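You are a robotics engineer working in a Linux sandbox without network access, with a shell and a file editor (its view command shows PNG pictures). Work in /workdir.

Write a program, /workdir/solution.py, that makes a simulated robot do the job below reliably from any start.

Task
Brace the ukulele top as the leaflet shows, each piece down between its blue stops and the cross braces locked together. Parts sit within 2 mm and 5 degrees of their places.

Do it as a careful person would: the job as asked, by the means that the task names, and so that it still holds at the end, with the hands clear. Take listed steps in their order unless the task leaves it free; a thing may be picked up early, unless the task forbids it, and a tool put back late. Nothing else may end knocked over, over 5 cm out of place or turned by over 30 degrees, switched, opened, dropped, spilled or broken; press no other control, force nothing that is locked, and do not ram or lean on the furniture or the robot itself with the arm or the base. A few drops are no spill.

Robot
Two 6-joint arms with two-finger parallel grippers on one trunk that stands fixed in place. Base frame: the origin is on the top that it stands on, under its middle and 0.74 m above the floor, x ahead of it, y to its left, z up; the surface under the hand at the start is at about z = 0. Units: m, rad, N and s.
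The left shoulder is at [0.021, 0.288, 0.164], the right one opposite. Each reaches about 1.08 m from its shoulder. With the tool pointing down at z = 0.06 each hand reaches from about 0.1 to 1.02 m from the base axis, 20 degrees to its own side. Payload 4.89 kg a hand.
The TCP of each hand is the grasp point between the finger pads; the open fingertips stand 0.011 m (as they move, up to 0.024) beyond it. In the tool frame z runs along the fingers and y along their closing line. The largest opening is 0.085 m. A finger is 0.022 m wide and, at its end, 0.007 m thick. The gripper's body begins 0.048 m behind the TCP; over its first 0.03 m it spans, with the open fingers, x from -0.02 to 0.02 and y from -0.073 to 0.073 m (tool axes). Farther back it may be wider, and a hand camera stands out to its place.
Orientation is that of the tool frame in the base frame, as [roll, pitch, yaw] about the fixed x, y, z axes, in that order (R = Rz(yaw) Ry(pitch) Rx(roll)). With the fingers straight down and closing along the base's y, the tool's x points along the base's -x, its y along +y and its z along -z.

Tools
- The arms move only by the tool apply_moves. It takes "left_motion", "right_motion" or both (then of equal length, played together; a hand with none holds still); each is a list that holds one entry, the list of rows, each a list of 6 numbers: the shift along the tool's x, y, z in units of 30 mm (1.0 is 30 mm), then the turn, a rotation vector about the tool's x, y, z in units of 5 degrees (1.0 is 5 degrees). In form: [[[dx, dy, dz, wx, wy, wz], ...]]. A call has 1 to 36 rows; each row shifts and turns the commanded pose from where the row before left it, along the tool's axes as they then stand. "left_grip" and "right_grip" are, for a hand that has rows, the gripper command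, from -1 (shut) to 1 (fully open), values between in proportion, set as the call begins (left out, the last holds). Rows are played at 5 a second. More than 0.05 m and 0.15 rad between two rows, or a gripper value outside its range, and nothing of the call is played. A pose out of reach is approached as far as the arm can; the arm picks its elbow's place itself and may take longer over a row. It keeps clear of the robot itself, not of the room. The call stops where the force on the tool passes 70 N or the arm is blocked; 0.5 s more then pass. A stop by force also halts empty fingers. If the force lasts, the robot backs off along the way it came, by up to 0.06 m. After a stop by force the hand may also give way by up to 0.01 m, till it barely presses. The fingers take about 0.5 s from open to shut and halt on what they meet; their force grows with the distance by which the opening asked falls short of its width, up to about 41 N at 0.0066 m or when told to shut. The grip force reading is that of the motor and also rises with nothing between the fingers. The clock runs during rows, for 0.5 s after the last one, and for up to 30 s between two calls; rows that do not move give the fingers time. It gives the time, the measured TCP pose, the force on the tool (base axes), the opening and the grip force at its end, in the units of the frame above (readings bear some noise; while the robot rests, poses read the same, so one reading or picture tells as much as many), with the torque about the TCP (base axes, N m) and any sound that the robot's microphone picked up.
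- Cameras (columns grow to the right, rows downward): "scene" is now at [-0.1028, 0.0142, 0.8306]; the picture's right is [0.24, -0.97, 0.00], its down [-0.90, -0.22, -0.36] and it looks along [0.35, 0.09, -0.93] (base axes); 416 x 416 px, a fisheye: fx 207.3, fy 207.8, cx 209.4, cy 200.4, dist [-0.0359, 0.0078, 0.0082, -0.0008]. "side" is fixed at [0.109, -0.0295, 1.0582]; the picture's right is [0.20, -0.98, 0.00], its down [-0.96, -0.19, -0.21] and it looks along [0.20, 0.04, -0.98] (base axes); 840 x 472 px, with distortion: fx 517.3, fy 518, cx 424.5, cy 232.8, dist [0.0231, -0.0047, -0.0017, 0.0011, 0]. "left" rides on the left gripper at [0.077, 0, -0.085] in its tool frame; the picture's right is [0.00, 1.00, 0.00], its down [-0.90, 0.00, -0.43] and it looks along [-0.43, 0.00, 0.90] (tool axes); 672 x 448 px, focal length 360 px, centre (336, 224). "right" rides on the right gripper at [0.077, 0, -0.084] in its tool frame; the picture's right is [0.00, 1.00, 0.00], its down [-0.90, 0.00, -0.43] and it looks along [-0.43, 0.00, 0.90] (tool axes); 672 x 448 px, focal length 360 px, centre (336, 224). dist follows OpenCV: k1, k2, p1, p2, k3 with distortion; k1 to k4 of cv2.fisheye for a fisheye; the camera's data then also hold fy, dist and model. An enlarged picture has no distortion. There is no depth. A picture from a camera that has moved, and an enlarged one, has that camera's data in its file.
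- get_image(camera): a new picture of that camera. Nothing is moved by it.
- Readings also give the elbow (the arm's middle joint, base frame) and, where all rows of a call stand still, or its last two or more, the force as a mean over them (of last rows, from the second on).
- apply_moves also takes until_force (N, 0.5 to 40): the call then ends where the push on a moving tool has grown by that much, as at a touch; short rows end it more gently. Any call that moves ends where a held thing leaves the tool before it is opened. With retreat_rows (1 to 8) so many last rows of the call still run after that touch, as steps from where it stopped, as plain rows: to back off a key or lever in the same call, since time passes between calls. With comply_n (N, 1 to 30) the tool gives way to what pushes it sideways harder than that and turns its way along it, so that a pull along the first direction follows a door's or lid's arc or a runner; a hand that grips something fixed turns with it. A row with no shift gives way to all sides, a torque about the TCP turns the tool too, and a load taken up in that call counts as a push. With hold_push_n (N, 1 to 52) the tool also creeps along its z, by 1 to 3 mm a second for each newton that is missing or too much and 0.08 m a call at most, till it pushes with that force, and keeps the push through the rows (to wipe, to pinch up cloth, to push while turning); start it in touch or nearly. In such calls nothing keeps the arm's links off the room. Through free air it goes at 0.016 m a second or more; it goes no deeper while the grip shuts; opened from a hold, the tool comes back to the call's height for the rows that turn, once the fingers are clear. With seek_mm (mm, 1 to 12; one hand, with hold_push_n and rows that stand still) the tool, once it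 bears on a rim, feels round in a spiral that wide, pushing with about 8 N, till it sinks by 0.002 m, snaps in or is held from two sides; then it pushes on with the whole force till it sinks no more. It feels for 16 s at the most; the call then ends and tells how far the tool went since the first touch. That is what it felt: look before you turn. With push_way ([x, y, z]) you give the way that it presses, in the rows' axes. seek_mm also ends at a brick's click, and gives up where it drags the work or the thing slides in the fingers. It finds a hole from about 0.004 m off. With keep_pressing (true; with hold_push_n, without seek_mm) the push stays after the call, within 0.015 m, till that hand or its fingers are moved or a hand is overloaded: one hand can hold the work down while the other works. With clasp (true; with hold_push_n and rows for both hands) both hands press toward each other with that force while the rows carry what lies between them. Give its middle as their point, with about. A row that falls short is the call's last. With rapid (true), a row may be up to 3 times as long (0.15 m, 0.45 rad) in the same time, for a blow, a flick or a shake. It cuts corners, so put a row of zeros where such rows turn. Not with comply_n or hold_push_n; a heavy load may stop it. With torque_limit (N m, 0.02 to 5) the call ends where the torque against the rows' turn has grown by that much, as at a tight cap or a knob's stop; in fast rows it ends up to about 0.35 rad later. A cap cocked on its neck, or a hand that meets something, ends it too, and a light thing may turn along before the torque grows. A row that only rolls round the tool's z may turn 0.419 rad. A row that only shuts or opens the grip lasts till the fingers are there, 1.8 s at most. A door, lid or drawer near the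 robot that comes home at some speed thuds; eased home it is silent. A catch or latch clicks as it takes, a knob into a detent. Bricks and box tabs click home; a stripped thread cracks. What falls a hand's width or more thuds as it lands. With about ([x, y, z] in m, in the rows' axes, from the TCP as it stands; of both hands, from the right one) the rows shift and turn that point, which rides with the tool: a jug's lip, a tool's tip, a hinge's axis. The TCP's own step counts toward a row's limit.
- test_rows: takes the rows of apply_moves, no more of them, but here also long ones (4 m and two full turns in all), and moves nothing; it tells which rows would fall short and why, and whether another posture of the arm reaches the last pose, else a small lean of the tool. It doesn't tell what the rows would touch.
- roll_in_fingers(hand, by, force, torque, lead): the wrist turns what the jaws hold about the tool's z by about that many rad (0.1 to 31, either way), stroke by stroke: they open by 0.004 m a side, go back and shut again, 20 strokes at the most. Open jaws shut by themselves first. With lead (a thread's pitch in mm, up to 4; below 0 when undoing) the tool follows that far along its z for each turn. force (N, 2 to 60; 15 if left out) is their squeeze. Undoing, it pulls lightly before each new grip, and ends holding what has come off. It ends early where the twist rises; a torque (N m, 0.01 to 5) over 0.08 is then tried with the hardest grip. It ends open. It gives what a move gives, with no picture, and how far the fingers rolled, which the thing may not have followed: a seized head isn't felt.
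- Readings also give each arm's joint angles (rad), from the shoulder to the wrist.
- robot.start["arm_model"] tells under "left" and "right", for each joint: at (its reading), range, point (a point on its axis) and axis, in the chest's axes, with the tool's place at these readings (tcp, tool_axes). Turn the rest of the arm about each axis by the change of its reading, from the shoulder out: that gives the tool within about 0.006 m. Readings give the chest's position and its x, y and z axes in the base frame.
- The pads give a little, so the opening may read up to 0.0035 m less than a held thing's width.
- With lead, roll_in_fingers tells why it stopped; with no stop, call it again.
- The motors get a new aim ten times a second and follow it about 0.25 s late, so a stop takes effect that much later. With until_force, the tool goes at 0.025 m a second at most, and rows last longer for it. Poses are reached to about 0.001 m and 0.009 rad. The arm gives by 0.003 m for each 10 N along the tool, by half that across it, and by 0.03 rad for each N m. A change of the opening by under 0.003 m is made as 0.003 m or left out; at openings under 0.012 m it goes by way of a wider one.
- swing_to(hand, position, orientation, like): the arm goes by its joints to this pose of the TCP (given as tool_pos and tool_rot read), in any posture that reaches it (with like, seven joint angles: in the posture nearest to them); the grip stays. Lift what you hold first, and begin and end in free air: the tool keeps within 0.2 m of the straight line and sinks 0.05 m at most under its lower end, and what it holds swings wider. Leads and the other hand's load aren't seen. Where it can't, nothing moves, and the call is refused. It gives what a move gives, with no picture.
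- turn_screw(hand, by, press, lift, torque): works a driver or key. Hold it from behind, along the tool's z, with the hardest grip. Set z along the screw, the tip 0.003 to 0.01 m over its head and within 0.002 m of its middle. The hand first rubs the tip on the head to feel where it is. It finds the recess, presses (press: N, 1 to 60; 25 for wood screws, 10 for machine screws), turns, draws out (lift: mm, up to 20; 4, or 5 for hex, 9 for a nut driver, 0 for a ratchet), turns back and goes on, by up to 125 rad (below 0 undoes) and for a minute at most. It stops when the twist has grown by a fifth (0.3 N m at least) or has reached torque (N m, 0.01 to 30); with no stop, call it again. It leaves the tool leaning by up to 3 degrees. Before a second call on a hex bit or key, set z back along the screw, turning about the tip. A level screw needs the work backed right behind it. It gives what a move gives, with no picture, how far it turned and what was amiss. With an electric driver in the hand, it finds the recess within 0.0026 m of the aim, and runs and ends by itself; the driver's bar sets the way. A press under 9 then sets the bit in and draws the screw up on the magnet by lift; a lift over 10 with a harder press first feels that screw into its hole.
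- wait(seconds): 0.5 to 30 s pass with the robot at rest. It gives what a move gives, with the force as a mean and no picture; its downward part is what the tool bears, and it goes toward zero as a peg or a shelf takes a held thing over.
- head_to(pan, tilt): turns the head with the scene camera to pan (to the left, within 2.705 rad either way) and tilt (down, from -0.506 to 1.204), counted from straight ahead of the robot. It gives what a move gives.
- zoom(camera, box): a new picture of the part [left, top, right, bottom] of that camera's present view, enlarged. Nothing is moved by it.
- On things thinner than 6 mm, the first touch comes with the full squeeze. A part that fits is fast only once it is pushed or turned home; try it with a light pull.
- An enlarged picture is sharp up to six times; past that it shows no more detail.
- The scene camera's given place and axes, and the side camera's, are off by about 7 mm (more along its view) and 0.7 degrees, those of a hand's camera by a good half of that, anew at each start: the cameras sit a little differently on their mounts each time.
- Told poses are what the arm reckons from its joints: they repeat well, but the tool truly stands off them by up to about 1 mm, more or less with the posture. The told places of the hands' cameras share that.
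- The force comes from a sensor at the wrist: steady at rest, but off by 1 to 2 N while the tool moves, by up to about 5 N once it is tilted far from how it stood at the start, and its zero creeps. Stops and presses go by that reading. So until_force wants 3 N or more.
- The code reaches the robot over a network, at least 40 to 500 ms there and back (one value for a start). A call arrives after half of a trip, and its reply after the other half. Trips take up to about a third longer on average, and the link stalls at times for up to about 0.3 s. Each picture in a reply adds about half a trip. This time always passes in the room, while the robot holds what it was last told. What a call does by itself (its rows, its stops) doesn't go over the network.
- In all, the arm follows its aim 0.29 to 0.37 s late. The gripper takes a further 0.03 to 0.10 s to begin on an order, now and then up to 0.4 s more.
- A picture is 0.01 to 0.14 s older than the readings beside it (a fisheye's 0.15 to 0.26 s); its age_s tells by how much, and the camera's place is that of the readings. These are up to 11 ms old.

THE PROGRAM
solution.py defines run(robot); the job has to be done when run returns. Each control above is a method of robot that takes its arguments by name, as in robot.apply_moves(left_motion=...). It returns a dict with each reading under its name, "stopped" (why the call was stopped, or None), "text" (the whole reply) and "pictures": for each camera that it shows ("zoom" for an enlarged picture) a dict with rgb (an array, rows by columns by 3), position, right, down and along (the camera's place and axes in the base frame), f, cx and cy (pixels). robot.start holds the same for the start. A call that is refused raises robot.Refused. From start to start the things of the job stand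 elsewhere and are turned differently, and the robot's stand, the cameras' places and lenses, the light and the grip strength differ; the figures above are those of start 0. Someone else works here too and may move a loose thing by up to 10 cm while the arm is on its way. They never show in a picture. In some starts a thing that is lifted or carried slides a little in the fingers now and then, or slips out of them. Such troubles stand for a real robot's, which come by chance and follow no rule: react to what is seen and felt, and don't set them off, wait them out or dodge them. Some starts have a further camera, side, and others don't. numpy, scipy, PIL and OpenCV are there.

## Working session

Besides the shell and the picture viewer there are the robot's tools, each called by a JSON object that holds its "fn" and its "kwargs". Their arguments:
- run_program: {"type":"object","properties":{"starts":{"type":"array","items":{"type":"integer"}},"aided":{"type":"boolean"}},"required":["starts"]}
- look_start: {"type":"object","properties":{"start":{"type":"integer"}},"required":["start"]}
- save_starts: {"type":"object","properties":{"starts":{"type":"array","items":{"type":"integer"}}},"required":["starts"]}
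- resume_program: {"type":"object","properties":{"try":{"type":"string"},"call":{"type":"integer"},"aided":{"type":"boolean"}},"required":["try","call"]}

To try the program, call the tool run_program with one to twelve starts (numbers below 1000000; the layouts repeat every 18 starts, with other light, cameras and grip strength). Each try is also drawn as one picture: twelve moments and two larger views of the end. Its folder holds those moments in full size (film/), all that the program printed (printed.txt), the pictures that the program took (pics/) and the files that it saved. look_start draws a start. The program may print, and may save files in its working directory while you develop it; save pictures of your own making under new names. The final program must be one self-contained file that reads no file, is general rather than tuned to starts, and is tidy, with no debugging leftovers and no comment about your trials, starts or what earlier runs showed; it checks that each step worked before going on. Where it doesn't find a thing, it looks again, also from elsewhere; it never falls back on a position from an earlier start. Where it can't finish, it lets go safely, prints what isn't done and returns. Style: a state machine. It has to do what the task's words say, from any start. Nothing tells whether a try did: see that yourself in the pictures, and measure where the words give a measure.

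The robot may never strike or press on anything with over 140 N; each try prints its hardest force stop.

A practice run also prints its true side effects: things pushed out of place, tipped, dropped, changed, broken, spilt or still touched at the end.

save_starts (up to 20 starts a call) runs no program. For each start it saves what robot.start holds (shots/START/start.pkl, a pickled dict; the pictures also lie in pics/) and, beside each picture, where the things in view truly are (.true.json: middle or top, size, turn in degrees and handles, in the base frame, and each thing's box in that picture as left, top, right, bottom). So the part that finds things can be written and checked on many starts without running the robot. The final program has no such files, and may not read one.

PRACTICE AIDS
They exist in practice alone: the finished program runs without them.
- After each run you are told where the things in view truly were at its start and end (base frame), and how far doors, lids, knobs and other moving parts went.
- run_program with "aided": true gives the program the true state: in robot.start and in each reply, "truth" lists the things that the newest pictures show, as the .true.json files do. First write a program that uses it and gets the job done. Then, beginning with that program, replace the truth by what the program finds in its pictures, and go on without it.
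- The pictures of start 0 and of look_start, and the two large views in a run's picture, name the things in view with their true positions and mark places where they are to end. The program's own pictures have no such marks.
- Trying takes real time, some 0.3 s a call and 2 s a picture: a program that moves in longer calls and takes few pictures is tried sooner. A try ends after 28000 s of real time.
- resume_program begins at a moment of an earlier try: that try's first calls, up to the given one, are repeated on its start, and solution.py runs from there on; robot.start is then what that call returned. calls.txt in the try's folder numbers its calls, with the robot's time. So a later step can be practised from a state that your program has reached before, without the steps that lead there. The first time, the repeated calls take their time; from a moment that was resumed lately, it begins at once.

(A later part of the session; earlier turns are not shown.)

```bash
cd /workdir; cat src/30_vision* src/35_find*
```

```text
# ---------------------------------------------------------------- seeing

# For each material the hue (degrees) and the strength of its tint against the grey table,
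# as the four corners of a window that rises, holds and falls.
TINTS = {"stop": ((-160, -130, -70, -40), (0.02, 0.2, 0.7, 1.0)),
         "spruce": ((36, 49, 80, 100), (0.05, 0.48, 0.8, 1.0)),
         "mahogany": ((14, 22, 34, 42), (0.15, 0.48, 0.8, 1.0)),
         "rosewood": ((-12, 2, 21, 30), (0.04, 0.24, 0.44, 0.54))}
MOUNT_DOUBT = (3, 3, 7, 0.4, 0.4, 0.4)      # how far a camera may sit off its told place (mm, degrees)
SWAY = 0.15 * DEG                           # how far its aim may differ from posture to posture


class Lens:
    """What is learnt about one hand camera: the error of its mount and the table's tint in it."""

    def __init__(self):
        self.mount, self.tint = pose(), None


class Sight:
    """A hand camera in one place. `own` are the fingers that stand in its way."""

    def __init__(self, picture, lens, own):
        self.lens, self.own = lens, own
        self.f, self.centre = picture["f"], np.array([picture["cx"], picture["cy"]])
        self.size = np.array(picture["rgb"].shape[1::-1])
        self.told = pose(*picture["position"]) @ spanned(picture["right"], picture["down"])

    @property
    def eye(self):
        return self.told @ self.lens.mount

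    def project(self, points):
        d = apply(inverse(self.eye), points)
        return self.centre + self.f * d[..., :2] / np.maximum(d[..., 2:], 0.01)

    def shows(self, points, hiders=NOTHING):
        """Which of the points are in the picture and not hidden."""
        uv, eye = self.project(points), self.eye[:3, 3]
        inside = ((uv > 3) & (uv < self.size - 4)).all(-1)
        return inside & ~self.own.hides(eye, points, 0.0025) & ~hiders.hides(eye, points, 0.001)


class View(Sight):
    """One picture, with a map for each material of how much each pixel looks like it."""

    def __init__(self, picture, lens, own):
        super().__init__(picture, lens, own)
        self.rgb = cv2.GaussianBlur(picture["rgb"].astype(np.float32), (0, 0), 0.7)
        log = np.log(self.rgb + 6)
        tint = log[..., :2] - log[..., 1:]
        if lens.tint is None:
            lens.tint = table_tint(tint)
        red, yellow = np.moveaxis(tint - lens.tint, -1, 0)
        burnt = np.clip((self.rgb - 240) / 12, 0, 1)        # a channel at its limit hides part of the tint
        red, yellow = red + 0.1 * (burnt[..., 0] - burnt[..., 2]), yellow * (1 + 0.6 * burnt[..., 1])
        hue, strength = np.arctan2(yellow, red) / DEG, np.hypot(yellow, red)
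        self.maps = {name: np.float32(np.interp(hue, hues, (0, 1, 1, 0)) * np.interp(strength, strengths, (0, 1, 1, 0)))
                     for name, (hues, strengths) in TINTS.items()}
        light = self.rgb.max(-1)
        shaded = np.clip(4.2 - 10 * light / np.median(light[::4, ::4]), 0, 1) * np.clip(red / 0.08, 0, 1)
        self.maps["rosewood"] = np.float32(np.max([self.maps["rosewood"], shaded, np.clip(2 - light / 20, 0, 1)], 0))
        self.grey = strength < 0.15

    def sample(self, image, uv):
        uv = uv.astype(np.float32)
        flat = uv.reshape(len(uv), -1, 2)
        out = cv2.remap(image, flat, None, cv2.INTER_LINEAR, borderMode=cv2.BORDER_REPLICATE)
        return out.reshape(uv.shape[:-1] + image.shape[2:])

    def plan(self, image, frame, shape, fill=0.0):
        """The image as it lies on the frame's x-y plane, a pixel to the millimetre."""
        K = np.array([[self.f, 0, self.centre[0]], [0, self.f, self.centre[1]], [0, 0, 1]])
        H = K @ (inverse(self.eye) @ frame)[:3, [0, 1, 3]] * [MM, MM, 1]
        return cv2.warpPerspective(image, H, shape, flags=cv2.INTER_LINEAR | cv2.WARP_INVERSE_MAP, borderValue=fill)

    def covered(self, body):
        """The pixels that the body covers."""
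        mask = np.zeros(self.rgb.shape[:2], np.uint8)
        for uv in np.clip(self.project(body.corners), -4000, 4000):
            cv2.fillConvexPoly(mask, cv2.convexHull(np.int32(np.round(uv * 16))), 1, shift=4)
        return mask > 0

    def bare(self, body):
        """Whether there is nothing but table to be seen where the body would be."""
        return self.shows(body.points).all() and self.grey[self.covered(body)].mean() > 0.99

    def outline(self, body, hiders=NOTHING):
        """Points along the visible silhouette of the body, with its outward normals."""
        points, normals = [np.zeros((0, 3))], [np.zeros((0, 2))]
        spacing = 2.5 * math.sqrt(self.f / 360)
        for corners, uv in zip(body.corners, self.project(body.corners)):
            if (uv.max(0) < 0).any() or (uv.min(0) > self.size).any():
                continue
            ring = cv2.convexHull(uv.astype(np.float32), returnPoints=False)[:, 0]
            for i, j in zip(ring, np.roll(ring, -1)):
                along = uv[j] - uv[i]
                length = norm(along)
                if length < 4:
                    continue
                t = np.linspace(2 / length, 1 - 2 / length, min(40, int(length / spacing) + 1))[:, None]
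                points.append(corners[i] + t * (corners[j] - corners[i]))
                normals.append(np.tile([along[1], -along[0]], (len(t), 1)) / length)
        points, normals = np.vstack(points), np.vstack(normals)
        beyond = np.clip(np.round(self.project(points) + 2 * normals), 0, self.size - 1).astype(int)
        keep = self.shows(points, hiders) & ~self.covered(body)[beyond[:, 1], beyond[:, 0]]
        return points[keep], normals[keep]

    def edges(self, material, pixels, normals, reach):
        """How far along its normal from each pixel the material really ends, and how plainly."""
        steps = np.arange(-reach - 2.5, reach + 2.6, 0.5)
        uv = pixels[:, None] + steps[:, None] * normals[:, None]
        rgb, share = self.sample(self.rgb, uv), self.sample(self.maps[material], uv)
        slope = norm(rgb[:, 6:-4] - rgb[:, 4:-6], axis=2)
        drop = np.clip(share[:, :-10] - share[:, 10:], 0, None)
        at = steps[5:-5]
        rows = np.arange(len(pixels))
        inside = np.minimum(share[:, :-10] / 0.75, 1) ** 3
        best = (np.sqrt(slope) * drop * inside * (1 - 0.3 * (at / reach) ** 2)).argmax(1)
        near = slope * (abs(at - at[best, None]) <= 1.5)
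        near = np.clip(near - 0.6 * near.max(1, keepdims=True), 1e-9, None)
        return near @ at / near.sum(1), drop[rows, best]


def table_tint(tint):
    """The commonest of the greyish tints in a picture that is mostly table."""
    tint = tint[::3, ::3].reshape(-1, 2)
    middle = np.median(tint, 0)
    for radius in (0.15, 0.1, 0.07):
        middle = np.median(tint[norm(tint - middle, axis=1) < radius], 0)
    return middle


def fit(views, material, body, guess, doubt, reach, hiders=NOTHING, alike=NOTHING, calibrate=False):
    """Moves a body until its silhouette lies on the material's edges in the views.

    `doubt` tells how far the guess may be off along and about its own axes, in millimetres and
    degrees, and `reach` how far away an edge is first looked for. Edges that may belong to the
    body `alike` are left out. With `calibrate` the camera's mount is fitted too; otherwise views
    from several places may each be aimed a little amiss. Gives the pose and its support: the
    share of the silhouette that was found, with the most weight on its worst side.
    """
    lens, T, sways = views[0].lens, guess, np.zeros((len(views), 2))
    units = np.array([MM] * 3 + [DEG] * 3)
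    swaying = not calibrate and apart(views[0].told, views[-1].told) > 0.01
    doubts = np.r_[doubt * units, MOUNT_DOUBT * units * calibrate, np.full(sways.size, SWAY * swaying)]
    stiffness = 1 / (doubts + 1e-8) ** 2
    blind = [cv2.dilate(np.float32(view.covered(alike)), np.ones((7, 7))) for view in views]
    for shrink in (1, 0.6, 0.3, 0.15, 0.15):
        rows, misses, weights, spans, total = [], [], [], [], 0
        for i, view in enumerate(views):
            eye = view.eye
            scale = view.f / apart(eye, T)
            span = max(2.5, reach * shrink * scale)
            points, normals = view.outline(body.at(T), hiders)
            total += len(points)
            clear = view.sample(blind[i], view.project(points)) < 0.5 if len(points) else []
            if not any(clear):
                continue
            points, normals = points[clear], normals[clear]
            miss, plain = view.edges(material, view.project(points) + view.f * sways[i], normals, span)
            d = apply(inverse(eye), points)
            pull = np.c_[normals, -(normals * d[:, :2]).sum(1) / d[:, 2]] * view.f / d[:, 2:]
            own = pull @ eye[:3, :3].T @ T[:3, :3]
            sway = np.kron(np.eye(len(views))[i], view.f * normals)
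            rows.append(np.hstack([own, np.cross(apply(inverse(T), points), own), -pull, -np.cross(d, pull), sway]))
            misses.append(miss)
            weights.append(np.clip(5 * plain - 0.5, 0, 1))
            spans.append(np.full(len(miss), max(0.6, 0.25 * MM * scale, 0.3 * span - 0.2)))
        if not rows:
            return guess, 0.0
        J, miss, weight, span = np.vstack(rows), *map(np.concatenate, (misses, weights, spans))
        strayed = np.r_[offset(guess, T), offset(pose(), lens.mount) * calibrate, sways.ravel()]
        step = np.zeros(len(doubts))
        for softness in (4, 2, 1, 1, 1):
            w = weight / (1 + ((miss - J @ step) / (span * softness)) ** 2) / (2 * span) ** 2
            step = np.linalg.solve(J.T * w @ J + np.diag(stiffness), J.T @ (w * miss) - stiffness * strayed)
        T = T @ twist(*step[:6])
        lens.mount = lens.mount @ twist(*step[6:12] * calibrate)
        sways += step[12:].reshape(-1, 2)
    found = (weight > 0.3) & (abs(miss - J @ step) < np.maximum(2, 1.5 * MM * norm(J[:, :3], axis=1)))
    facing = np.round(np.arctan2(J[:, 1], J[:, 0]) / (math.pi / 2)) % 4
    worst = min(found[facing == side].mean() for side in np.unique(facing))
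    return T, (2 * worst + found.sum() / total) / 3 * min(1, 4 * len(found) / total)


# ---------------------------------------------------------------- finding

BENCH = pose(0.0, -0.6)
BENCH_SHAPE = (850, 1300)
RESTING, LEANING = (5, 5, 0.2, 0.05, 0.05, 5), (8, 8, 8, 8, 8, 5)


def find_board(view, parts):
    """The board's frame from the pattern of its blue stops, or None."""
    frame = raised(BENCH, TOP_HEIGHT + STOP_HEIGHT / 2)
    blue = np.uint8(view.plan(view.maps["stop"], frame, BENCH_SHAPE) > 0.3)
    _, _, stats, centres = cv2.connectedComponentsWithStats(cv2.dilate(blue, np.ones((3, 3))))
    area = stats[:, cv2.CC_STAT_AREA]
    seen = (centres[(area > 60) & (area < 1200)] * MM + frame[:2, 3]) @ [1, 1j]
    model = np.array([apply(p.place, np.array([s * p.size[0] / 2, 0, 0]))[:2] @ [1, 1j] for p in parts for s in (1, -1)])
    best, found = 7, None
    for (a, b), (p, q) in itertools.product(itertools.combinations(seen, 2), itertools.permutations(model, 2)):
        if abs(a - b) < 0.12 or abs(abs(a - b) - abs(p - q)) > 0.006:
            continue
        turn = np.exp(1j * np.angle((a - b) / (p - q)))
        origin = (a + b - turn * (p + q)) / 2
        misses = abs((origin + turn * model)[:, None] - seen).min(1)
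        score = np.clip(1 - (misses / 0.008) ** 2, 0, None).sum()
        if score > best:
            best, found = score, pose(origin.real, origin.imag, TOP_HEIGHT, np.angle(turn))
    return found


def measure_board(views, parts, stops, board):
    """The board's frame and the support for it, with the camera's mount fitted along the way.

    The board was found in the first view. The second is from the opposite side, where the
    mount's error shifts it the other way, and the third is from close by.
    """
    lens, opposite = views[0].lens, find_board(views[1], parts)
    if opposite is not None:
        error = (board - opposite)[:3, 3] / 2
        board, lens.mount = pose(*-error) @ board, lens.mount @ pose(*error @ views[1].eye[:3, :3])
    for some, reach in ((views[:2], 0.008), (views, 0.004)):
        board, support = fit(some, "stop", stops, board, (10, 10, 0.3, 0.05, 0.05, 3), reach, calibrate=True)
    return board, support


def find_footprints(view, material, size, level):
    """Frames at which a box of this size, standing at this level, fills a patch of the material."""
    length, width = np.round(size[:2] / MM).astype(int)
    share = np.where(view.covered(view.own), np.float32(0.4), view.maps[material])
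    foot = np.minimum(*(view.plan(share, raised(BENCH, z), BENCH_SHAPE, 0.4) for z in (level, level + size[2])))
    ground = cv2.morphologyEx(foot, cv2.MORPH_OPEN, np.ones((width + 20, width + 20)))
    foot = (foot - ground) / (1.05 - ground)
    patches = cv2.dilate(np.uint8(foot > 0.45), np.ones((13, 13)))
    _, labels, stats, _ = cv2.connectedComponentsWithStats(patches)
    found = []
    for label, (left, top, w, h, area) in enumerate(stats):
        if label == 0 or area < 0.7 * (length + 12) * (width + 12) or math.hypot(w, h) < length:
            continue
        side = min(500, int(math.hypot(w, h)) + 16)
        middle = BENCH @ pose((left + w / 2) * MM, (top + h / 2) * MM, level)
        for yaw in np.linspace(0, math.pi, max(36, length // 2), endpoint=False):
            frame = middle @ pose(yaw=yaw) @ pose(-side / 2 * MM, -side / 2 * MM)
            warp = (inverse(BENCH) @ frame)[:2, [0, 1, 3]] * [1, 1, 1 / MM]
            patch = cv2.warpAffine(foot, warp, (side, side), flags=cv2.INTER_LINEAR | cv2.WARP_INVERSE_MAP)
            score = box_score(patch, length, width)
            peaks = (score > 0.3) & (score == cv2.dilate(score, np.ones((15, 15))))
            found += [(score[row, column], frame @ pose(column * MM, row * MM)) for row, column in np.argwhere(peaks)]
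    ends = np.array([[-1, 0, 0], [1, 0, 0]]) * (size[0] / 2 + 0.006)
    frames = []
    for _, T in sorted(found, key=lambda f: -f[0]):
        if view.shows(apply(T, ends)).all() and all(apart(T, other) > 0.012 for other in frames):
            frames.append(T)
    return frames[:6]


def box_score(patch, length, width):
    """For each pixel, how well a rectangle centred there is filled inside and clear outside."""
    def both(image, shift, axis):
        return np.roll(image, shift, axis), np.roll(image, -shift, axis)

    end = min(16, length // 3)
    inside = np.minimum(cv2.blur(patch, (length - 2, width - 2)),
                        np.minimum(*both(cv2.blur(patch, (end, width - 2)), (length - end) // 2 - 3, 1)))
    sides = np.maximum(*both(cv2.blur(patch, (length, 3)), width // 2 + 4, 0))
    ends = np.maximum(*both(cv2.blur(patch, (5, width)), length // 2 + 6, 1))
    return inside - 0.8 * np.maximum(sides, ends)


def find_leaflet(view, board):
    """The frame at the middle of the standing leaflet's front edge, or None."""
    white = np.log(view.rgb.min(-1) + 6)
    white[view.covered(view.own + BOARD.at(board))] = np.nan

    def rise(image, axis):
        step = np.roll(image, -4, axis) - np.roll(image, 4, axis)
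        return np.nan_to_num(np.clip(step / 0.15, -1, 1))

    best = (0.35, None)
    for yaw in np.arange(-30, 31) * DEG:
        frame = pose(*board[:2, 3], 0, yaw) @ pose(0.1, -0.5)
        score = cv2.blur(rise(view.plan(white, frame, (450, 1000), np.nan), 1), (5, LEAFLET_WIDTH))
        row, column = np.unravel_index(score.argmax(), score.shape)
        if score[row, column] > best[0]:
            best = (score[row, column], frame @ pose(column * MM, row * MM))
    if best[1] is None:
        return None
    face = best[1] @ twist(y=-0.4, ry=LEAFLET_LEAN - math.pi / 2)
    sides = rise(view.plan(white, face, (280, 800), np.nan), 0).mean(1)
    score = np.minimum(sides[:-LEAFLET_WIDTH], -sides[LEAFLET_WIDTH:])
    return best[1] @ pose(y=(score.argmax() + LEAFLET_WIDTH / 2) * MM - 0.4) if score.max() > 0.25 else None


def fit_part(views, part, T, doubt, reach, hiders, frame=None):
    """Fits the part near the pose T. The doubt counts along the frame's axes, or along level ones."""
    frame = part.level_frame(T) if frame is None else frame
    inner = inverse(frame) @ T
    frame, support = fit(views, part.wood, part.blank.at(inner), frame, doubt, reach, hiders, bodies(part.kin))
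    return frame @ inner, support


def resting_height(part, T, board):
    """The height of the face that the part, in this place, most likely rests on."""
    below = part.blank.at(at_height(T, 0.0))
    if below.clearance(BOARD.at(at_height(board, 0.01))) < 0:
        return TOP_HEIGHT
    return min((0.0, part.foot), key=lambda z: abs(z - part.blank.at(T).points[:, 2].min()))


def sight_part(view, part, board, ruled_out, known, hiders):
    """The likeliest pose of the part in this view, or None.

    It is not looked for at the places ruled out, nor where the known pieces are seen.
    """
    best, found, taken = 0.4, None, np.float32(view.covered(known))
    for lie, level in itertools.product(part.lies(), {0.0, part.foot, TOP_HEIGHT}):
        size = part.extent(lie)
        if part.brace:
            size[2] = BRACE_END * MM
        for frame in find_footprints(view, part.wood, size, level):
            seed, spine = frame @ lie, part.spine(frame @ lie)
            free = view.shows(spine, hiders) * (1 - view.sample(taken, view.project(spine)))
            if free.mean() < 0.6 or any(apart(seed @ part.middle, T) < 0.02 for T in ruled_out):
                continue
            oddness = 0.1 * (level != resting_height(part, seed, board)) + 0.1 * (lie[2, 2] < 0.5)
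            for doubt, reach, odder in ((RESTING, 0.004, 0.0), (LEANING, 0.007, 0.2)):
                T, support = fit_part([view], part, seed, doubt, reach, hiders)
                score = support - oddness - odder - 0.05 * (level < part.foot)
                if score > best:
                    best, found = score, T
    return found


def measure_part(views, part, board, hiders):
    """The part's pose from views of two sides, however it lies, and the support for it."""
    fits = []
    for lift, slope in itertools.product((0, 0.016, -0.016, 0.032), (0, 0.2, -0.2)):
        for lie, yaw in itertools.product(part.lies(), (0,) if part.brace else (0, math.pi / 2)):
            T = part.level_frame(part.at) @ twist(z=lift, ry=slope) @ pose(z=-part.extent(lie)[2] / 2, yaw=yaw) @ lie
            for reach in (0.012, 0.004):
                T, support = fit_part(views, part, T, LEANING, reach, hiders)
            fits.append((support - 0.15, T, support))
            frame = part.level_frame(T)
            T = frame @ squared(inverse(frame) @ T) @ inverse(part.middle)
            T = raised(T, resting_height(part, T, board) - part.blank.at(T).points[:, 2].min())
            T, support = fit_part(views, part, T, RESTING, 0.004, hiders)
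            fits.append((support - 0.04 * (T[2, 2] < 0.5), T, support))
        _, best, support = max(fits, key=lambda f: f[0])
        if support > 0.85:
            break
    return best, support


def is_gone(view, part, hiders):
    """Whether the view shows that the part is not where it was."""
    points = part.spine(part.at)
    points = points[view.shows(points, hiders)]
    return len(points) > 5 and view.sample(view.maps[part.wood], view.project(points)).mean() < 0.25


def notch_seen(view, part, T):
    """How plainly the view shows a gap where this part, lying at T, has its notch."""
    gap = box(NOTCH_AT - 3, NOTCH_AT + 3, -4, 4, 0, 16)
    window = view.covered(gap.at(T)) & ~view.covered(part.body.at(T) + view.own)
    window = cv2.erode(np.uint8(window), np.ones((3, 3))) > 0
    return 1 - float(np.quantile(view.maps[part.wood][window], 0.4)) if window.sum() > 20 else 0.0
```

```bash
cd /workdir; cat src/40_arm* src/50_plan*
```

```text
# ---------------------------------------------------------------- moving

TRAVEL = 0.33           # height at which an empty hand passes over everything on the bench
PARK = (0.45, 0.5, 0.36)        # where the left hand waits; the right one waits opposite
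ELBOW_ROOM = 0.255      # how near to its own base an arm can bring its wrist
WRIST_ROOM = 0.06       # how far the wrist's joints keep from tall things
WALL_ROOM = 0.12        # how far from the wall the hand may turn freely


class Setback(Exception):
    """A step did not work out."""


class Unreachable(Setback):
    """The robot says that a move would fall short. Nothing has moved."""


class Arm:
    """One arm with its gripper and camera.

    `board` is the board's frame as this arm finds it, and `tall` what its wrist must not touch.
    """

    def __init__(self, robot, name, side):
        self.robot, self.name, self.side = robot, name, side
        self.readings, self.lens = robot.start, Lens()
        model = robot.start["arm_model"][name]
        self.real = [i for i, axis in enumerate(model["axis"]) if norm(axis) > 0.5]
        self.zero = np.array(model["at"])[self.real]
        self.limits = np.array(model["range"])[self.real]
        self.pivots = np.array(model["point"])[self.real] + robot.start["chest position"]
        self.axes = np.array(model["axis"])[self.real]
        self.axes /= norm(self.axes, axis=1)[:, None]
        self.home = self.tool
        self.first_picture = robot.start["pictures"][name]
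        self.board, self.tall, self.barred = None, NOTHING, []

    def read(self, key):
        return np.array(self.readings[f"{self.name}_{key}"])

    @property
    def tool(self):
        T = pose(*self.read("tool_pos"))
        T[:3, :3] = Rotation.from_euler("xyz", self.read("tool_rot")).as_matrix()
        return T

    @property
    def opening(self):
        return float(np.clip(self.read("grip_width"), 0, WIDE_OPEN).round(4))

    @property
    def holding(self):
        return self.opening > 0.004 and self.read("grip_force") > 10

    def forward(self, q):
        T, pivots, axes = pose(), [], []
        for pivot, axis, angle in zip(self.pivots, self.axes, q - self.zero):
            pivots.append(apply(T, pivot))
            axes.append(T[:3, :3] @ axis)
            step = twist(0, 0, 0, *(axis * angle))
            step[:3, 3] = pivot - step[:3, :3] @ pivot
            T = T @ step
        return T @ self.home, np.array(pivots), np.array(axes)

    def solve(self, goal):
        """The joint angles for this tool pose in the arm's usual posture, or None."""
        q = self.zero.copy()
        q[5] += wrap(heading(goal) - heading(self.home)) * self.axes[5, 2]
        for _ in range(40):
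            T, pivots, axes = self.forward(q)
            miss = offset(T, goal)
            if norm(miss) < 3e-4:
                q[5] = wrap(q[5])
                return q
            J = np.hstack([np.cross(axes, T[:3, 3] - pivots) @ T[:3, :3], axes @ T[:3, :3]]).T
            step = np.linalg.solve(J.T @ J + 1e-5 * np.eye(6), J.T @ miss)
            q = q + step * min(1, 0.3 / abs(step).max())
        return None

    def outwards(self, T):
        """Where the wrist is, seen from above the arm's base."""
        return backed(T, 0.22)[:2, 3] - self.pivots[0, :2]

    def radius(self, T):
        return norm(self.outwards(T))

    def reaches(self, goal):
        x, y = self.pivots[0, :2]
        own_base, trunk, other_base, other_hand = norm(
            goal[:2, 3] - [(x, y), (0, 0), (x, -y), (PARK[0], -self.side * PARK[1])], axis=1)
        if min(own_base, trunk) < 0.15 or other_base < 0.31 or other_hand < 0.23 or self.radius(goal) < ELBOW_ROOM:
            return False
        if any(norm(offset(T, goal) * [1, 1, 0.2, 0.1, 0.1, 0.1]) < 0.04 for T in self.barred):
            return False
        q = self.solve(goal)
        if q is None or (q < self.limits[:, 0] + 0.04).any() or (q > self.limits[:, 1] - 0.04).any():
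            return False
        return bool((self.tall.heights(self.forward(q)[1][3:]).max(-1) > WRIST_ROOM).all())

    def turn(self, start, goal):
        """The change of heading between two poses, the way round that the wrist allows."""
        turn = wrap(heading(goal) - heading(start))
        a, b = self.solve(start), self.solve(goal)
        if a is None or b is None:
            return turn
        by_joints = (b - a)[[0, 5]] @ self.axes[[0, 5], 2]
        return by_joints + wrap(turn - by_joints)

    def line(self, start, goal, pace):
        """Eased poses along the straight line, bent round the arm's own base."""
        turn = self.turn(start, goal)
        lean = offset(pose(yaw=turn) @ start, goal)[3:]
        n = math.ceil(max(apart(start, goal) / pace, (abs(turn) + norm(lean)) / 0.13)) + 2
        steps = np.minimum(np.minimum(np.arange(n), np.arange(n)[::-1]) * 0.4 + 0.3, 1)
        nearest, path = min(ELBOW_ROOM, self.radius(start), self.radius(goal)), []
        for t in np.cumsum(steps) / steps.sum():
            T = pose(yaw=turn * t) @ start @ twist(0, 0, 0, *(lean * t))
            T[:3, 3] = start[:3, 3] + t * (goal[:3, 3] - start[:3, 3])
            T[:2, 3] += self.outwards(T) * max(0, nearest / self.radius(T) - 1)
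            path.append(T)
        return path

    def path(self, goals, pace):
        poses = [self.tool]
        for goal in goals:
            if norm(offset(poses[-1], goal)) > 1e-5:
                poses += self.line(poses[-1], goal, pace)
        return poses[1:] or poses

    def rows(self, path):
        return [(offset(a, b) / ([0.03] * 3 + [5 * DEG] * 3)).tolist() for a, b in zip([self.tool] + path, path)]

    def test(self, *goals):
        """Asks the robot whether it can go through the goals, and bars the last one if it cannot."""
        path = self.path(goals, 0.04)
        rows = self.rows(path[::-math.ceil(len(path) / 36)][::-1])
        answer = self.robot.test_rows(**{self.name + "_motion": [rows]})["text"]
        if "every row is in reach" not in answer:
            self.barred.append(goals[-1])
            raise Unreachable(answer)

    def play(self, path, opening=None, **options):
        """Sends the poses as rows. Tells whether a touch that was asked for ended them."""
        if opening is not None:
            options[self.name + "_grip"] = float(np.clip(2 * opening / WIDE_OPEN - 1, -1, 1))
        rows = self.rows(path)
        for first in range(0, len(rows), 36):
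            self.readings = self.robot.apply_moves(**{self.name + "_motion": [rows[first:first + 36]]}, **options)
            stopped = self.readings["stopped"] or ("out of reach" in self.readings["text"] and "out of reach")
            if stopped and "until_force" in options and "force on the tool" in stopped:
                return True
            if stopped:
                raise Setback(stopped)
        return False

    def go(self, *goals, opening=None, pace=0.04):
        """Moves through the goals in free air."""
        path = self.path(goals, pace)
        self.play(path + [path[-1]] * 2, opening)

    def off_wall(self, T):
        """The pose, drawn back from the wall if it is too near for the hand to turn."""
        if self.board is None:
            return T
        lack = apply(inverse(self.board), T[:3, 3])[1] + WALL_ROOM - WALL.points[:, 1].min()
        return pose(*-max(0, lack) * self.board[:3, 1]) @ T

    def travel(self, goal, opening=None):
        """Takes the empty hand up, over the bench and down to the goal."""
        if opening is not None and self.tool[2, 3] < 0.12:
            self.go(at_height(self.tool, 0.15))
        start, end = (at_height(T, max(TRAVEL, T[2, 3])) for T in (self.tool, goal))
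        goals = start, self.off_wall(start), self.off_wall(end), end, goal
        self.test(*goals)
        self.go(*goals, opening=opening)

    def park(self):
        spot = hanging(*np.multiply(PARK, (1, self.side, 1)), math.pi)
        if apart(self.tool, spot) > 0.01:
            self.travel(spot)

    def draw_in(self):
        """Brings the raised hand a little nearer to the middle of its arm's reach."""
        way = np.array([0.42, 0.25 * self.side]) - self.tool[:2, 3]
        self.go(pose(*way * min(1, 0.08 / norm(way))) @ self.tool)

    def feel(self, goal, force, pace=0.005):
        """Moves slowly towards the goal. Tells whether something was touched on the way."""
        return self.play(self.path([goal], pace), until_force=force)

    def settle(self, goal, point):
        """Brings the tool over the goal, above all this point of its frame.

        The arm leaves out very small steps, so each correction rides on a short lift.
        """
        for _ in range(5):
            turn = wrap(heading(goal) - heading(self.tool))
            miss = (apply(goal, point) - apply(self.tool, point))[:2]
            if norm(miss) < 0.00035 and abs(turn) < 0.4 * DEG:
                return
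            pivot = pose(*apply(self.tool, point))
            aim = pose(*miss) @ pivot @ pose(yaw=turn * (abs(turn) > 0.35 * DEG)) @ inverse(pivot) @ self.tool
            self.go(raised(aim, 0.004), aim, pace=0.004)

    def push(self, force):
        """Presses down while giving way sideways, then takes the load off again."""
        self.play([self.tool] * 8, hold_push_n=force, comply_n=1)
        self.play([raised(self.tool, 0.3 * MM * max(0, self.read("wrist_force")[2] - 1))] * 2)

    def grip(self, opening):
        self.play([self.tool] * 3, opening)

    def sight(self, T, opening):
        """What the camera would have before it with the tool at T."""
        sight = Sight(self.first_picture, self.lens, fingers(opening).at(T))
        sight.told = T @ inverse(self.home) @ sight.told
        return sight

    def look(self, at=None):
        """A new picture, enlarged round the given points if there are any."""
        here = self.sight(self.tool, self.opening)
        if at is None:
            picture = self.robot.get_image(camera=self.name)["pictures"][self.name]
        else:
            uv = here.project(at)
            half = np.clip(((np.ptp(uv, axis=0) / 2 + 25) / here.size).max(), 0.15, 0.5) * here.size
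            middle = np.clip((uv.min(0) + uv.max(0)) / 2, half, here.size - half)
            window = [int(v) for v in (*(middle - half), *(middle + half))]
            picture = self.robot.zoom(camera=self.name, box=window)["pictures"]["zoom"]
        return View(picture, self.lens, here.own)


# ---------------------------------------------------------------- planning

Hold = collections.namedtuple("Hold", "arm grip")
Plan = collections.namedtuple("Plan", "cost first last meeting slot")
Plan.__doc__ = """Who picks a part up, who sets it down, where it changes hands and where it goes."""


class Bench:
    """What is known of the bench, and which holds and ways that leaves free."""

    def __init__(self, arms):
        self.arms, self.parts = arms, kit()
        self.stops = sum((part.stops for part in self.parts), NOTHING)
        self.board = None
        self.leaflet = self.plate_rest = NOTHING
        self.bases = sum((pillar(95, 95, 0, 100).at(pose(*arm.pivots[0, :2])) for arm in arms), NOTHING)
        self.overviews, self.failed_picks = [], []

    def floor(self):
        return TABLE + BOARD.at(self.board) + self.plate_rest

    def pieces(self, *without):
        return bodies(part for part in self.parts if part not in without)

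    def tall(self):
        return self.leaflet + (WALL + NEXT_LEAFLET).at(self.board)

    def obstacles(self, *without):
        return self.pieces(*without) + self.tall() + self.bases + self.stops.at(self.board)

    def crowding(self, body, *without):
        """A cost for how narrowly the body fits in, or None if it does not."""
        floor = self.floor()
        if body.clearance(floor) < 0:
            return None
        room = body.clearance(self.obstacles(*without) + floor.at(pose(z=-0.008)))
        return 4 * max(0, 1 - room / 0.008) ** 2 if room > 0.002 else None

    def picks(self, part, *away):
        """The holds by which the part can be lifted, with their costs."""
        if self.pieces(part, *away).hides(raised(part.at, 10)[:3, 3], part.spine(raised(part.at, 0.004)), 0.002).any():
            return
        for grip in part.grips:
            T = part.at @ grip.pose
            crowding = self.crowding(hand_room(grip.width, PICK_PLAY).at(T), part, *away) if T[2, 2] < -0.65 else None
            for arm in self.arms if crowding is not None else ():
                if all(map(arm.reaches, (T, backed(T, 0.09), at_height(backed(T, 0.09), TRAVEL)))):
                    across = 10 * max(0, arm.side * (self.board[1, 3] - T[1, 3]))
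                    outwards = 20 * max(0, abs((T @ pose(0.1))[1, 3]) - 0.42)
                    failed = sum(a is arm and norm(offset(T, F) * ([1] * 3 + [0.02] * 3)) < 0.008 for a, F in self.failed_picks)
                    yield grip.cost + crowding + across + outwards + 10 * (1 + T[2, 2]) + 2 * failed, Hold(arm, grip)

    def slots(self, part, hold, *away):
        """The ways round in which the part, so held, goes into its place, with their costs."""
        arm, grip = hold
        loose = self.pieces(part, *away, *(p for p in self.parts if p.done))
        for slot in part.slots():
            T = arm.board @ slot @ grip.pose
            if T[2, 2] < -0.99 and part.body.at(arm.board @ slot).clearance(loose) > 0.003 and arm.reaches(T):
                crowding = self.crowding(hand_room(grip.width, RELEASE_PLAY).at(T), part, *away)
                if crowding is not None:
                    yield crowding, slot

    def meeting(self, part, first, last):
        """A pose of the part at which one hand can give it to the other, or None."""
        ways = [hold.grip.pose[:3, 2] for hold in (first, last)]
        leans = [np.array([0, -hold.arm.side, -1]) / math.sqrt(2) for hold in (first, last)]
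        turn = spanned(*leans) @ inverse(spanned(*ways)) @ inverse(part.middle)
        body = part.body + sum((hand_room(h.grip.width, PICK_PLAY).at(h.grip.pose) for h in (first, last)), NOTHING)
        spots = itertools.product((0.33, 0.28), (-0.2, -0.1, 0.1, 0.2), (0.11, 0.14))
        for spot in sorted(spots, key=lambda s: s[2] + apart(pose(*s), part.at)):
            T = pose(*spot) @ turn
            if (body.at(T).clearance(self.obstacles(part) + self.floor()) > 0.02
                    and all(h.arm.reaches(backed(T @ h.grip.pose, by)) for h in (first, last) for by in (0, 0.09))):
                return T
        return None

    def relays(self, part, first):
        """The holds, a quarter turn round, by which the other hand can take the part over."""
        arm = next(arm for arm in self.arms if arm is not first.arm)
        giving = hand_room(first.grip.width, PICK_PLAY).at(first.grip.pose)
        for grip in part.grips:
            turn = inverse(first.grip.pose) @ grip.pose
            if abs(turn[0, 0]) > 0.5 > abs(turn[2, 2]):
                if giving.clearance(hand_room(grip.width, PICK_PLAY).at(grip.pose)) > 0.004:
                    yield Hold(arm, grip)

    def plan_relayed(self, part, picks, slots):
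        """The best plan with a change of hands. It is only trusted for a part that lies on the table."""
        if part.blank.at(part.at).clearance(BOARD.at(self.board)) < 0.01:
            return None
        plans = [Plan(cost + last.grip.cost + more, first, last, None, slot)
                 for cost, first in picks[:40] for last in self.relays(part, first) for more, slot in slots(last)]
        for plan in sorted(plans, key=lambda plan: plan.cost):
            meeting = self.meeting(part, plan.first, plan.last)
            if meeting is not None:
                return plan._replace(meeting=meeting)
        return None

    def plan_placing(self, part, *away):
        """The best plan that puts the part in its place, if these other parts were away."""
        picks, plans = sorted(self.picks(part, *away), key=lambda pick: pick[0]), []
        for cost, hold in picks:
            for more, slot in self.slots(part, hold, *away):
                turn = hold.arm.turn(part.at @ hold.grip.pose, self.board @ slot @ hold.grip.pose)
                plans.append(Plan(cost + more + 0.15 * abs(turn), hold, hold, None, slot))
        if plans:
            return min(plans, key=lambda plan: plan.cost)
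        return self.plan_relayed(part, picks, lambda hold: self.slots(part, hold, *away))

    def plan_aside(self, part):
        """The best plan that lays the part on a free spot, turned towards upright if it has fallen over."""
        def uprightness(T):
            return T[2, 2] if part.brace else abs(T[2, 2])

        picks, plan = sorted(self.picks(part), key=lambda pick: pick[0]), None
        if uprightness(part.at) < 0.7:
            plan = self.plan_relayed(part, picks, lambda hold: [(20 * (uprightness(-hold.grip.pose) < 0.7), None)])
        if plan:
            return plan
        plans = []
        for arm in self.arms:
            for cost, hold in itertools.islice((pick for pick in picks if pick[1].arm is arm), 1):
                spots = self.free_spots(part, arm, inverse(hold.grip.pose), part.at @ hold.grip.pose)
                plans += [Plan(cost + more, hold, hold, None, None) for more, _ in itertools.islice(spots, 1)]
        return min(plans, key=lambda plan: plan.cost, default=None)

    def plan_drag(self, part):
        """An arm and two tool poses between which shut fingers can draw the part into the open."""
        frame, around = part.level_frame(part.at), self.obstacles(part) + self.floor()
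        _, width, height = part.extent(squared(inverse(frame) @ part.at))
        body, hand, moved = part.blank.at(raised(part.at, 0.004)), PALM + fingers(0.0), copy.copy(part)
        starts = [raised(frame, height / 2 + tip(0.0)) @ hanging(0, side * (width / 2 + 0.007), 0, yaw)
                  for side in (0, 0.5, -0.5, 1, -1) for yaw in np.arange(4) * math.pi / 2]
        for distance, way in itertools.product((0.04, 0.025, 0.06, 0.09), heading(frame) + np.arange(8) * math.pi / 4):
            steps = [pose(d * math.cos(way), d * math.sin(way)) for d in np.linspace(0, distance, 10)]
            moved.at = steps[-1] @ part.at
            if all(body.at(S).clearance(around) > -0.001 for S in steps[2:]) and any(self.picks(moved, part)):
                for T, arm in itertools.product(starts, sorted(self.arms, key=lambda arm: arm.radius(frame))):
                    if (all(hand.at(S @ T).clearance(around) > 0.003 for S in steps)
                            and all(map(arm.reaches, (T, steps[-1] @ T, at_height(T, TRAVEL))))):
                        return arm, T, steps[-1] @ T
        raise Setback("there is no room to take hold of it")

    def free_spots(self, part, arm, held, start):
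        """Costs and tool poses that stand the held part on bare table, with room to take it up again."""
        taken = self.obstacles(part) + (BOARD + NEIGHBOURS).at(self.board) + self.plate_rest
        lean = squared(held) @ inverse(pose(*-held[:3, 3]) @ held)
        load = part.blank.at(held)
        z = load.at(lean).points[:, 2].max()
        holds = (Hold(*hold) for hold in itertools.product(self.arms, part.grips))
        finals = [hold for hold in holds if (lean @ held @ hold.grip.pose)[2, 2] > 0.99 and any(self.slots(part, hold))]
        spots = []
        for x, y, turn in itertools.product(np.arange(-0.22, 0.27, 0.02), np.arange(-0.1, 0.37, 0.02), range(-3, 5)):
            T = pose(*self.board[:2, 3]) @ hanging(x, y * arm.side, z, heading(start) + turn * math.pi / 4) @ lean
            room = load.at(T).clearance(taken)
            if room > 0.02:
                awkward = max(0, 0.24 - T[0, 3], abs(T[1, 3]) - 0.4) + max(0, 0.08 - room)
                spots.append((5 * apart(T, start) + 0.2 * abs(turn) + 30 * awkward, T))
        spots.sort(key=lambda spot: spot[0])
        for unseen, (cost, T) in itertools.product((False, True), spots):
            if ((PALM + fingers(WIDE_OPEN)).at(T).clearance(taken) > 0.01
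                    and (unseen or any(view.bare(load.at(T)) for view in self.overviews))
                    and arm.reaches(T) and arm.reaches(at_height(plumb(T), TRAVEL))
                    and (not finals or any(hold.arm.reaches(T @ held @ hold.grip.pose) for hold in finals))):
                yield cost + 2 * unseen, T

    def route(self, part, arm, held, goal):
        """The lowest way on which the held part and the hand pass clear of everything."""
        load = part.body.at(held) + PALM + fingers(arm.opening)
        obstacles, start = self.obstacles(part) + self.floor(), arm.tool
        room = min(0.015, 0.9 * min(load.at(T).clearance(self.tall()) for T in (start, goal)))
        detours = [[], [pose(-0.06) @ start]] + [[pose(*(self.board - T)[:2, 3]) @ T] for T in (start, goal)]
        for height, detour in itertools.product(np.arange(max(start[2, 3], goal[2, 3]), 0.42, 0.008), detours):
            goals = [at_height(T, height) for T in (start, *detour, goal)]
            poses = (T for a, b in zip(goals, goals[1:]) for T in arm.line(a, b, 0.015))
            if all(load.at(T).clearance(obstacles) > room for T in poses) and all(map(arm.reaches, goals[1:-1])):
                return goals + [goal]
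        raise Setback("there is no free way")

    def viewpoints(self, part):
        """An arm and two poses from which it sees the whole part, as far apart as may be."""
        frame = at_height(part.level_frame(part.at), TRAVEL) @ pose(yaw=(0, 0.35, -0.35)[part.tries % 3])
        points, options = part.blank.at(part.at).points, []
        for arm, yaw in itertools.product(self.arms, np.arange(0, 4, 2 if part.brace else 1) * math.pi / 2):
            spots = []
            for y in (-0.21, -0.1, 0, 0.1, 0.21):
                row = (frame @ pose(yaw=yaw) @ hanging(x, y, 0, 0) for x in (0.04, 0.1, 0.16, 0.22))
                row = (T for T in row if T[0, 3] > 0.18 and arm.side * T[1, 3] > -0.3 and apart(T, arm.off_wall(T)) == 0
                       and arm.sight(T, arm.opening).shows(points, arm.tall).all() and arm.reaches(T))
                spots += itertools.islice(row, 1)
            if len(spots) > 1:
                ends = sorted((spots[0], spots[-1]), key=lambda T: apart(T, arm.tool))
                across = max(0, arm.side * (self.board[1, 3] - part.at[1, 3]))
                far = sum(apart(T, frame) for T in ends)
                options.append((apart(*ends) - across - 0.5 * far - 0.01 * abs(arm.turn(arm.tool, ends[0])), arm, ends))
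        if not options:
            raise Setback("there is no clear view of it")
        return max(options, key=lambda option: option[0])[1:]
```

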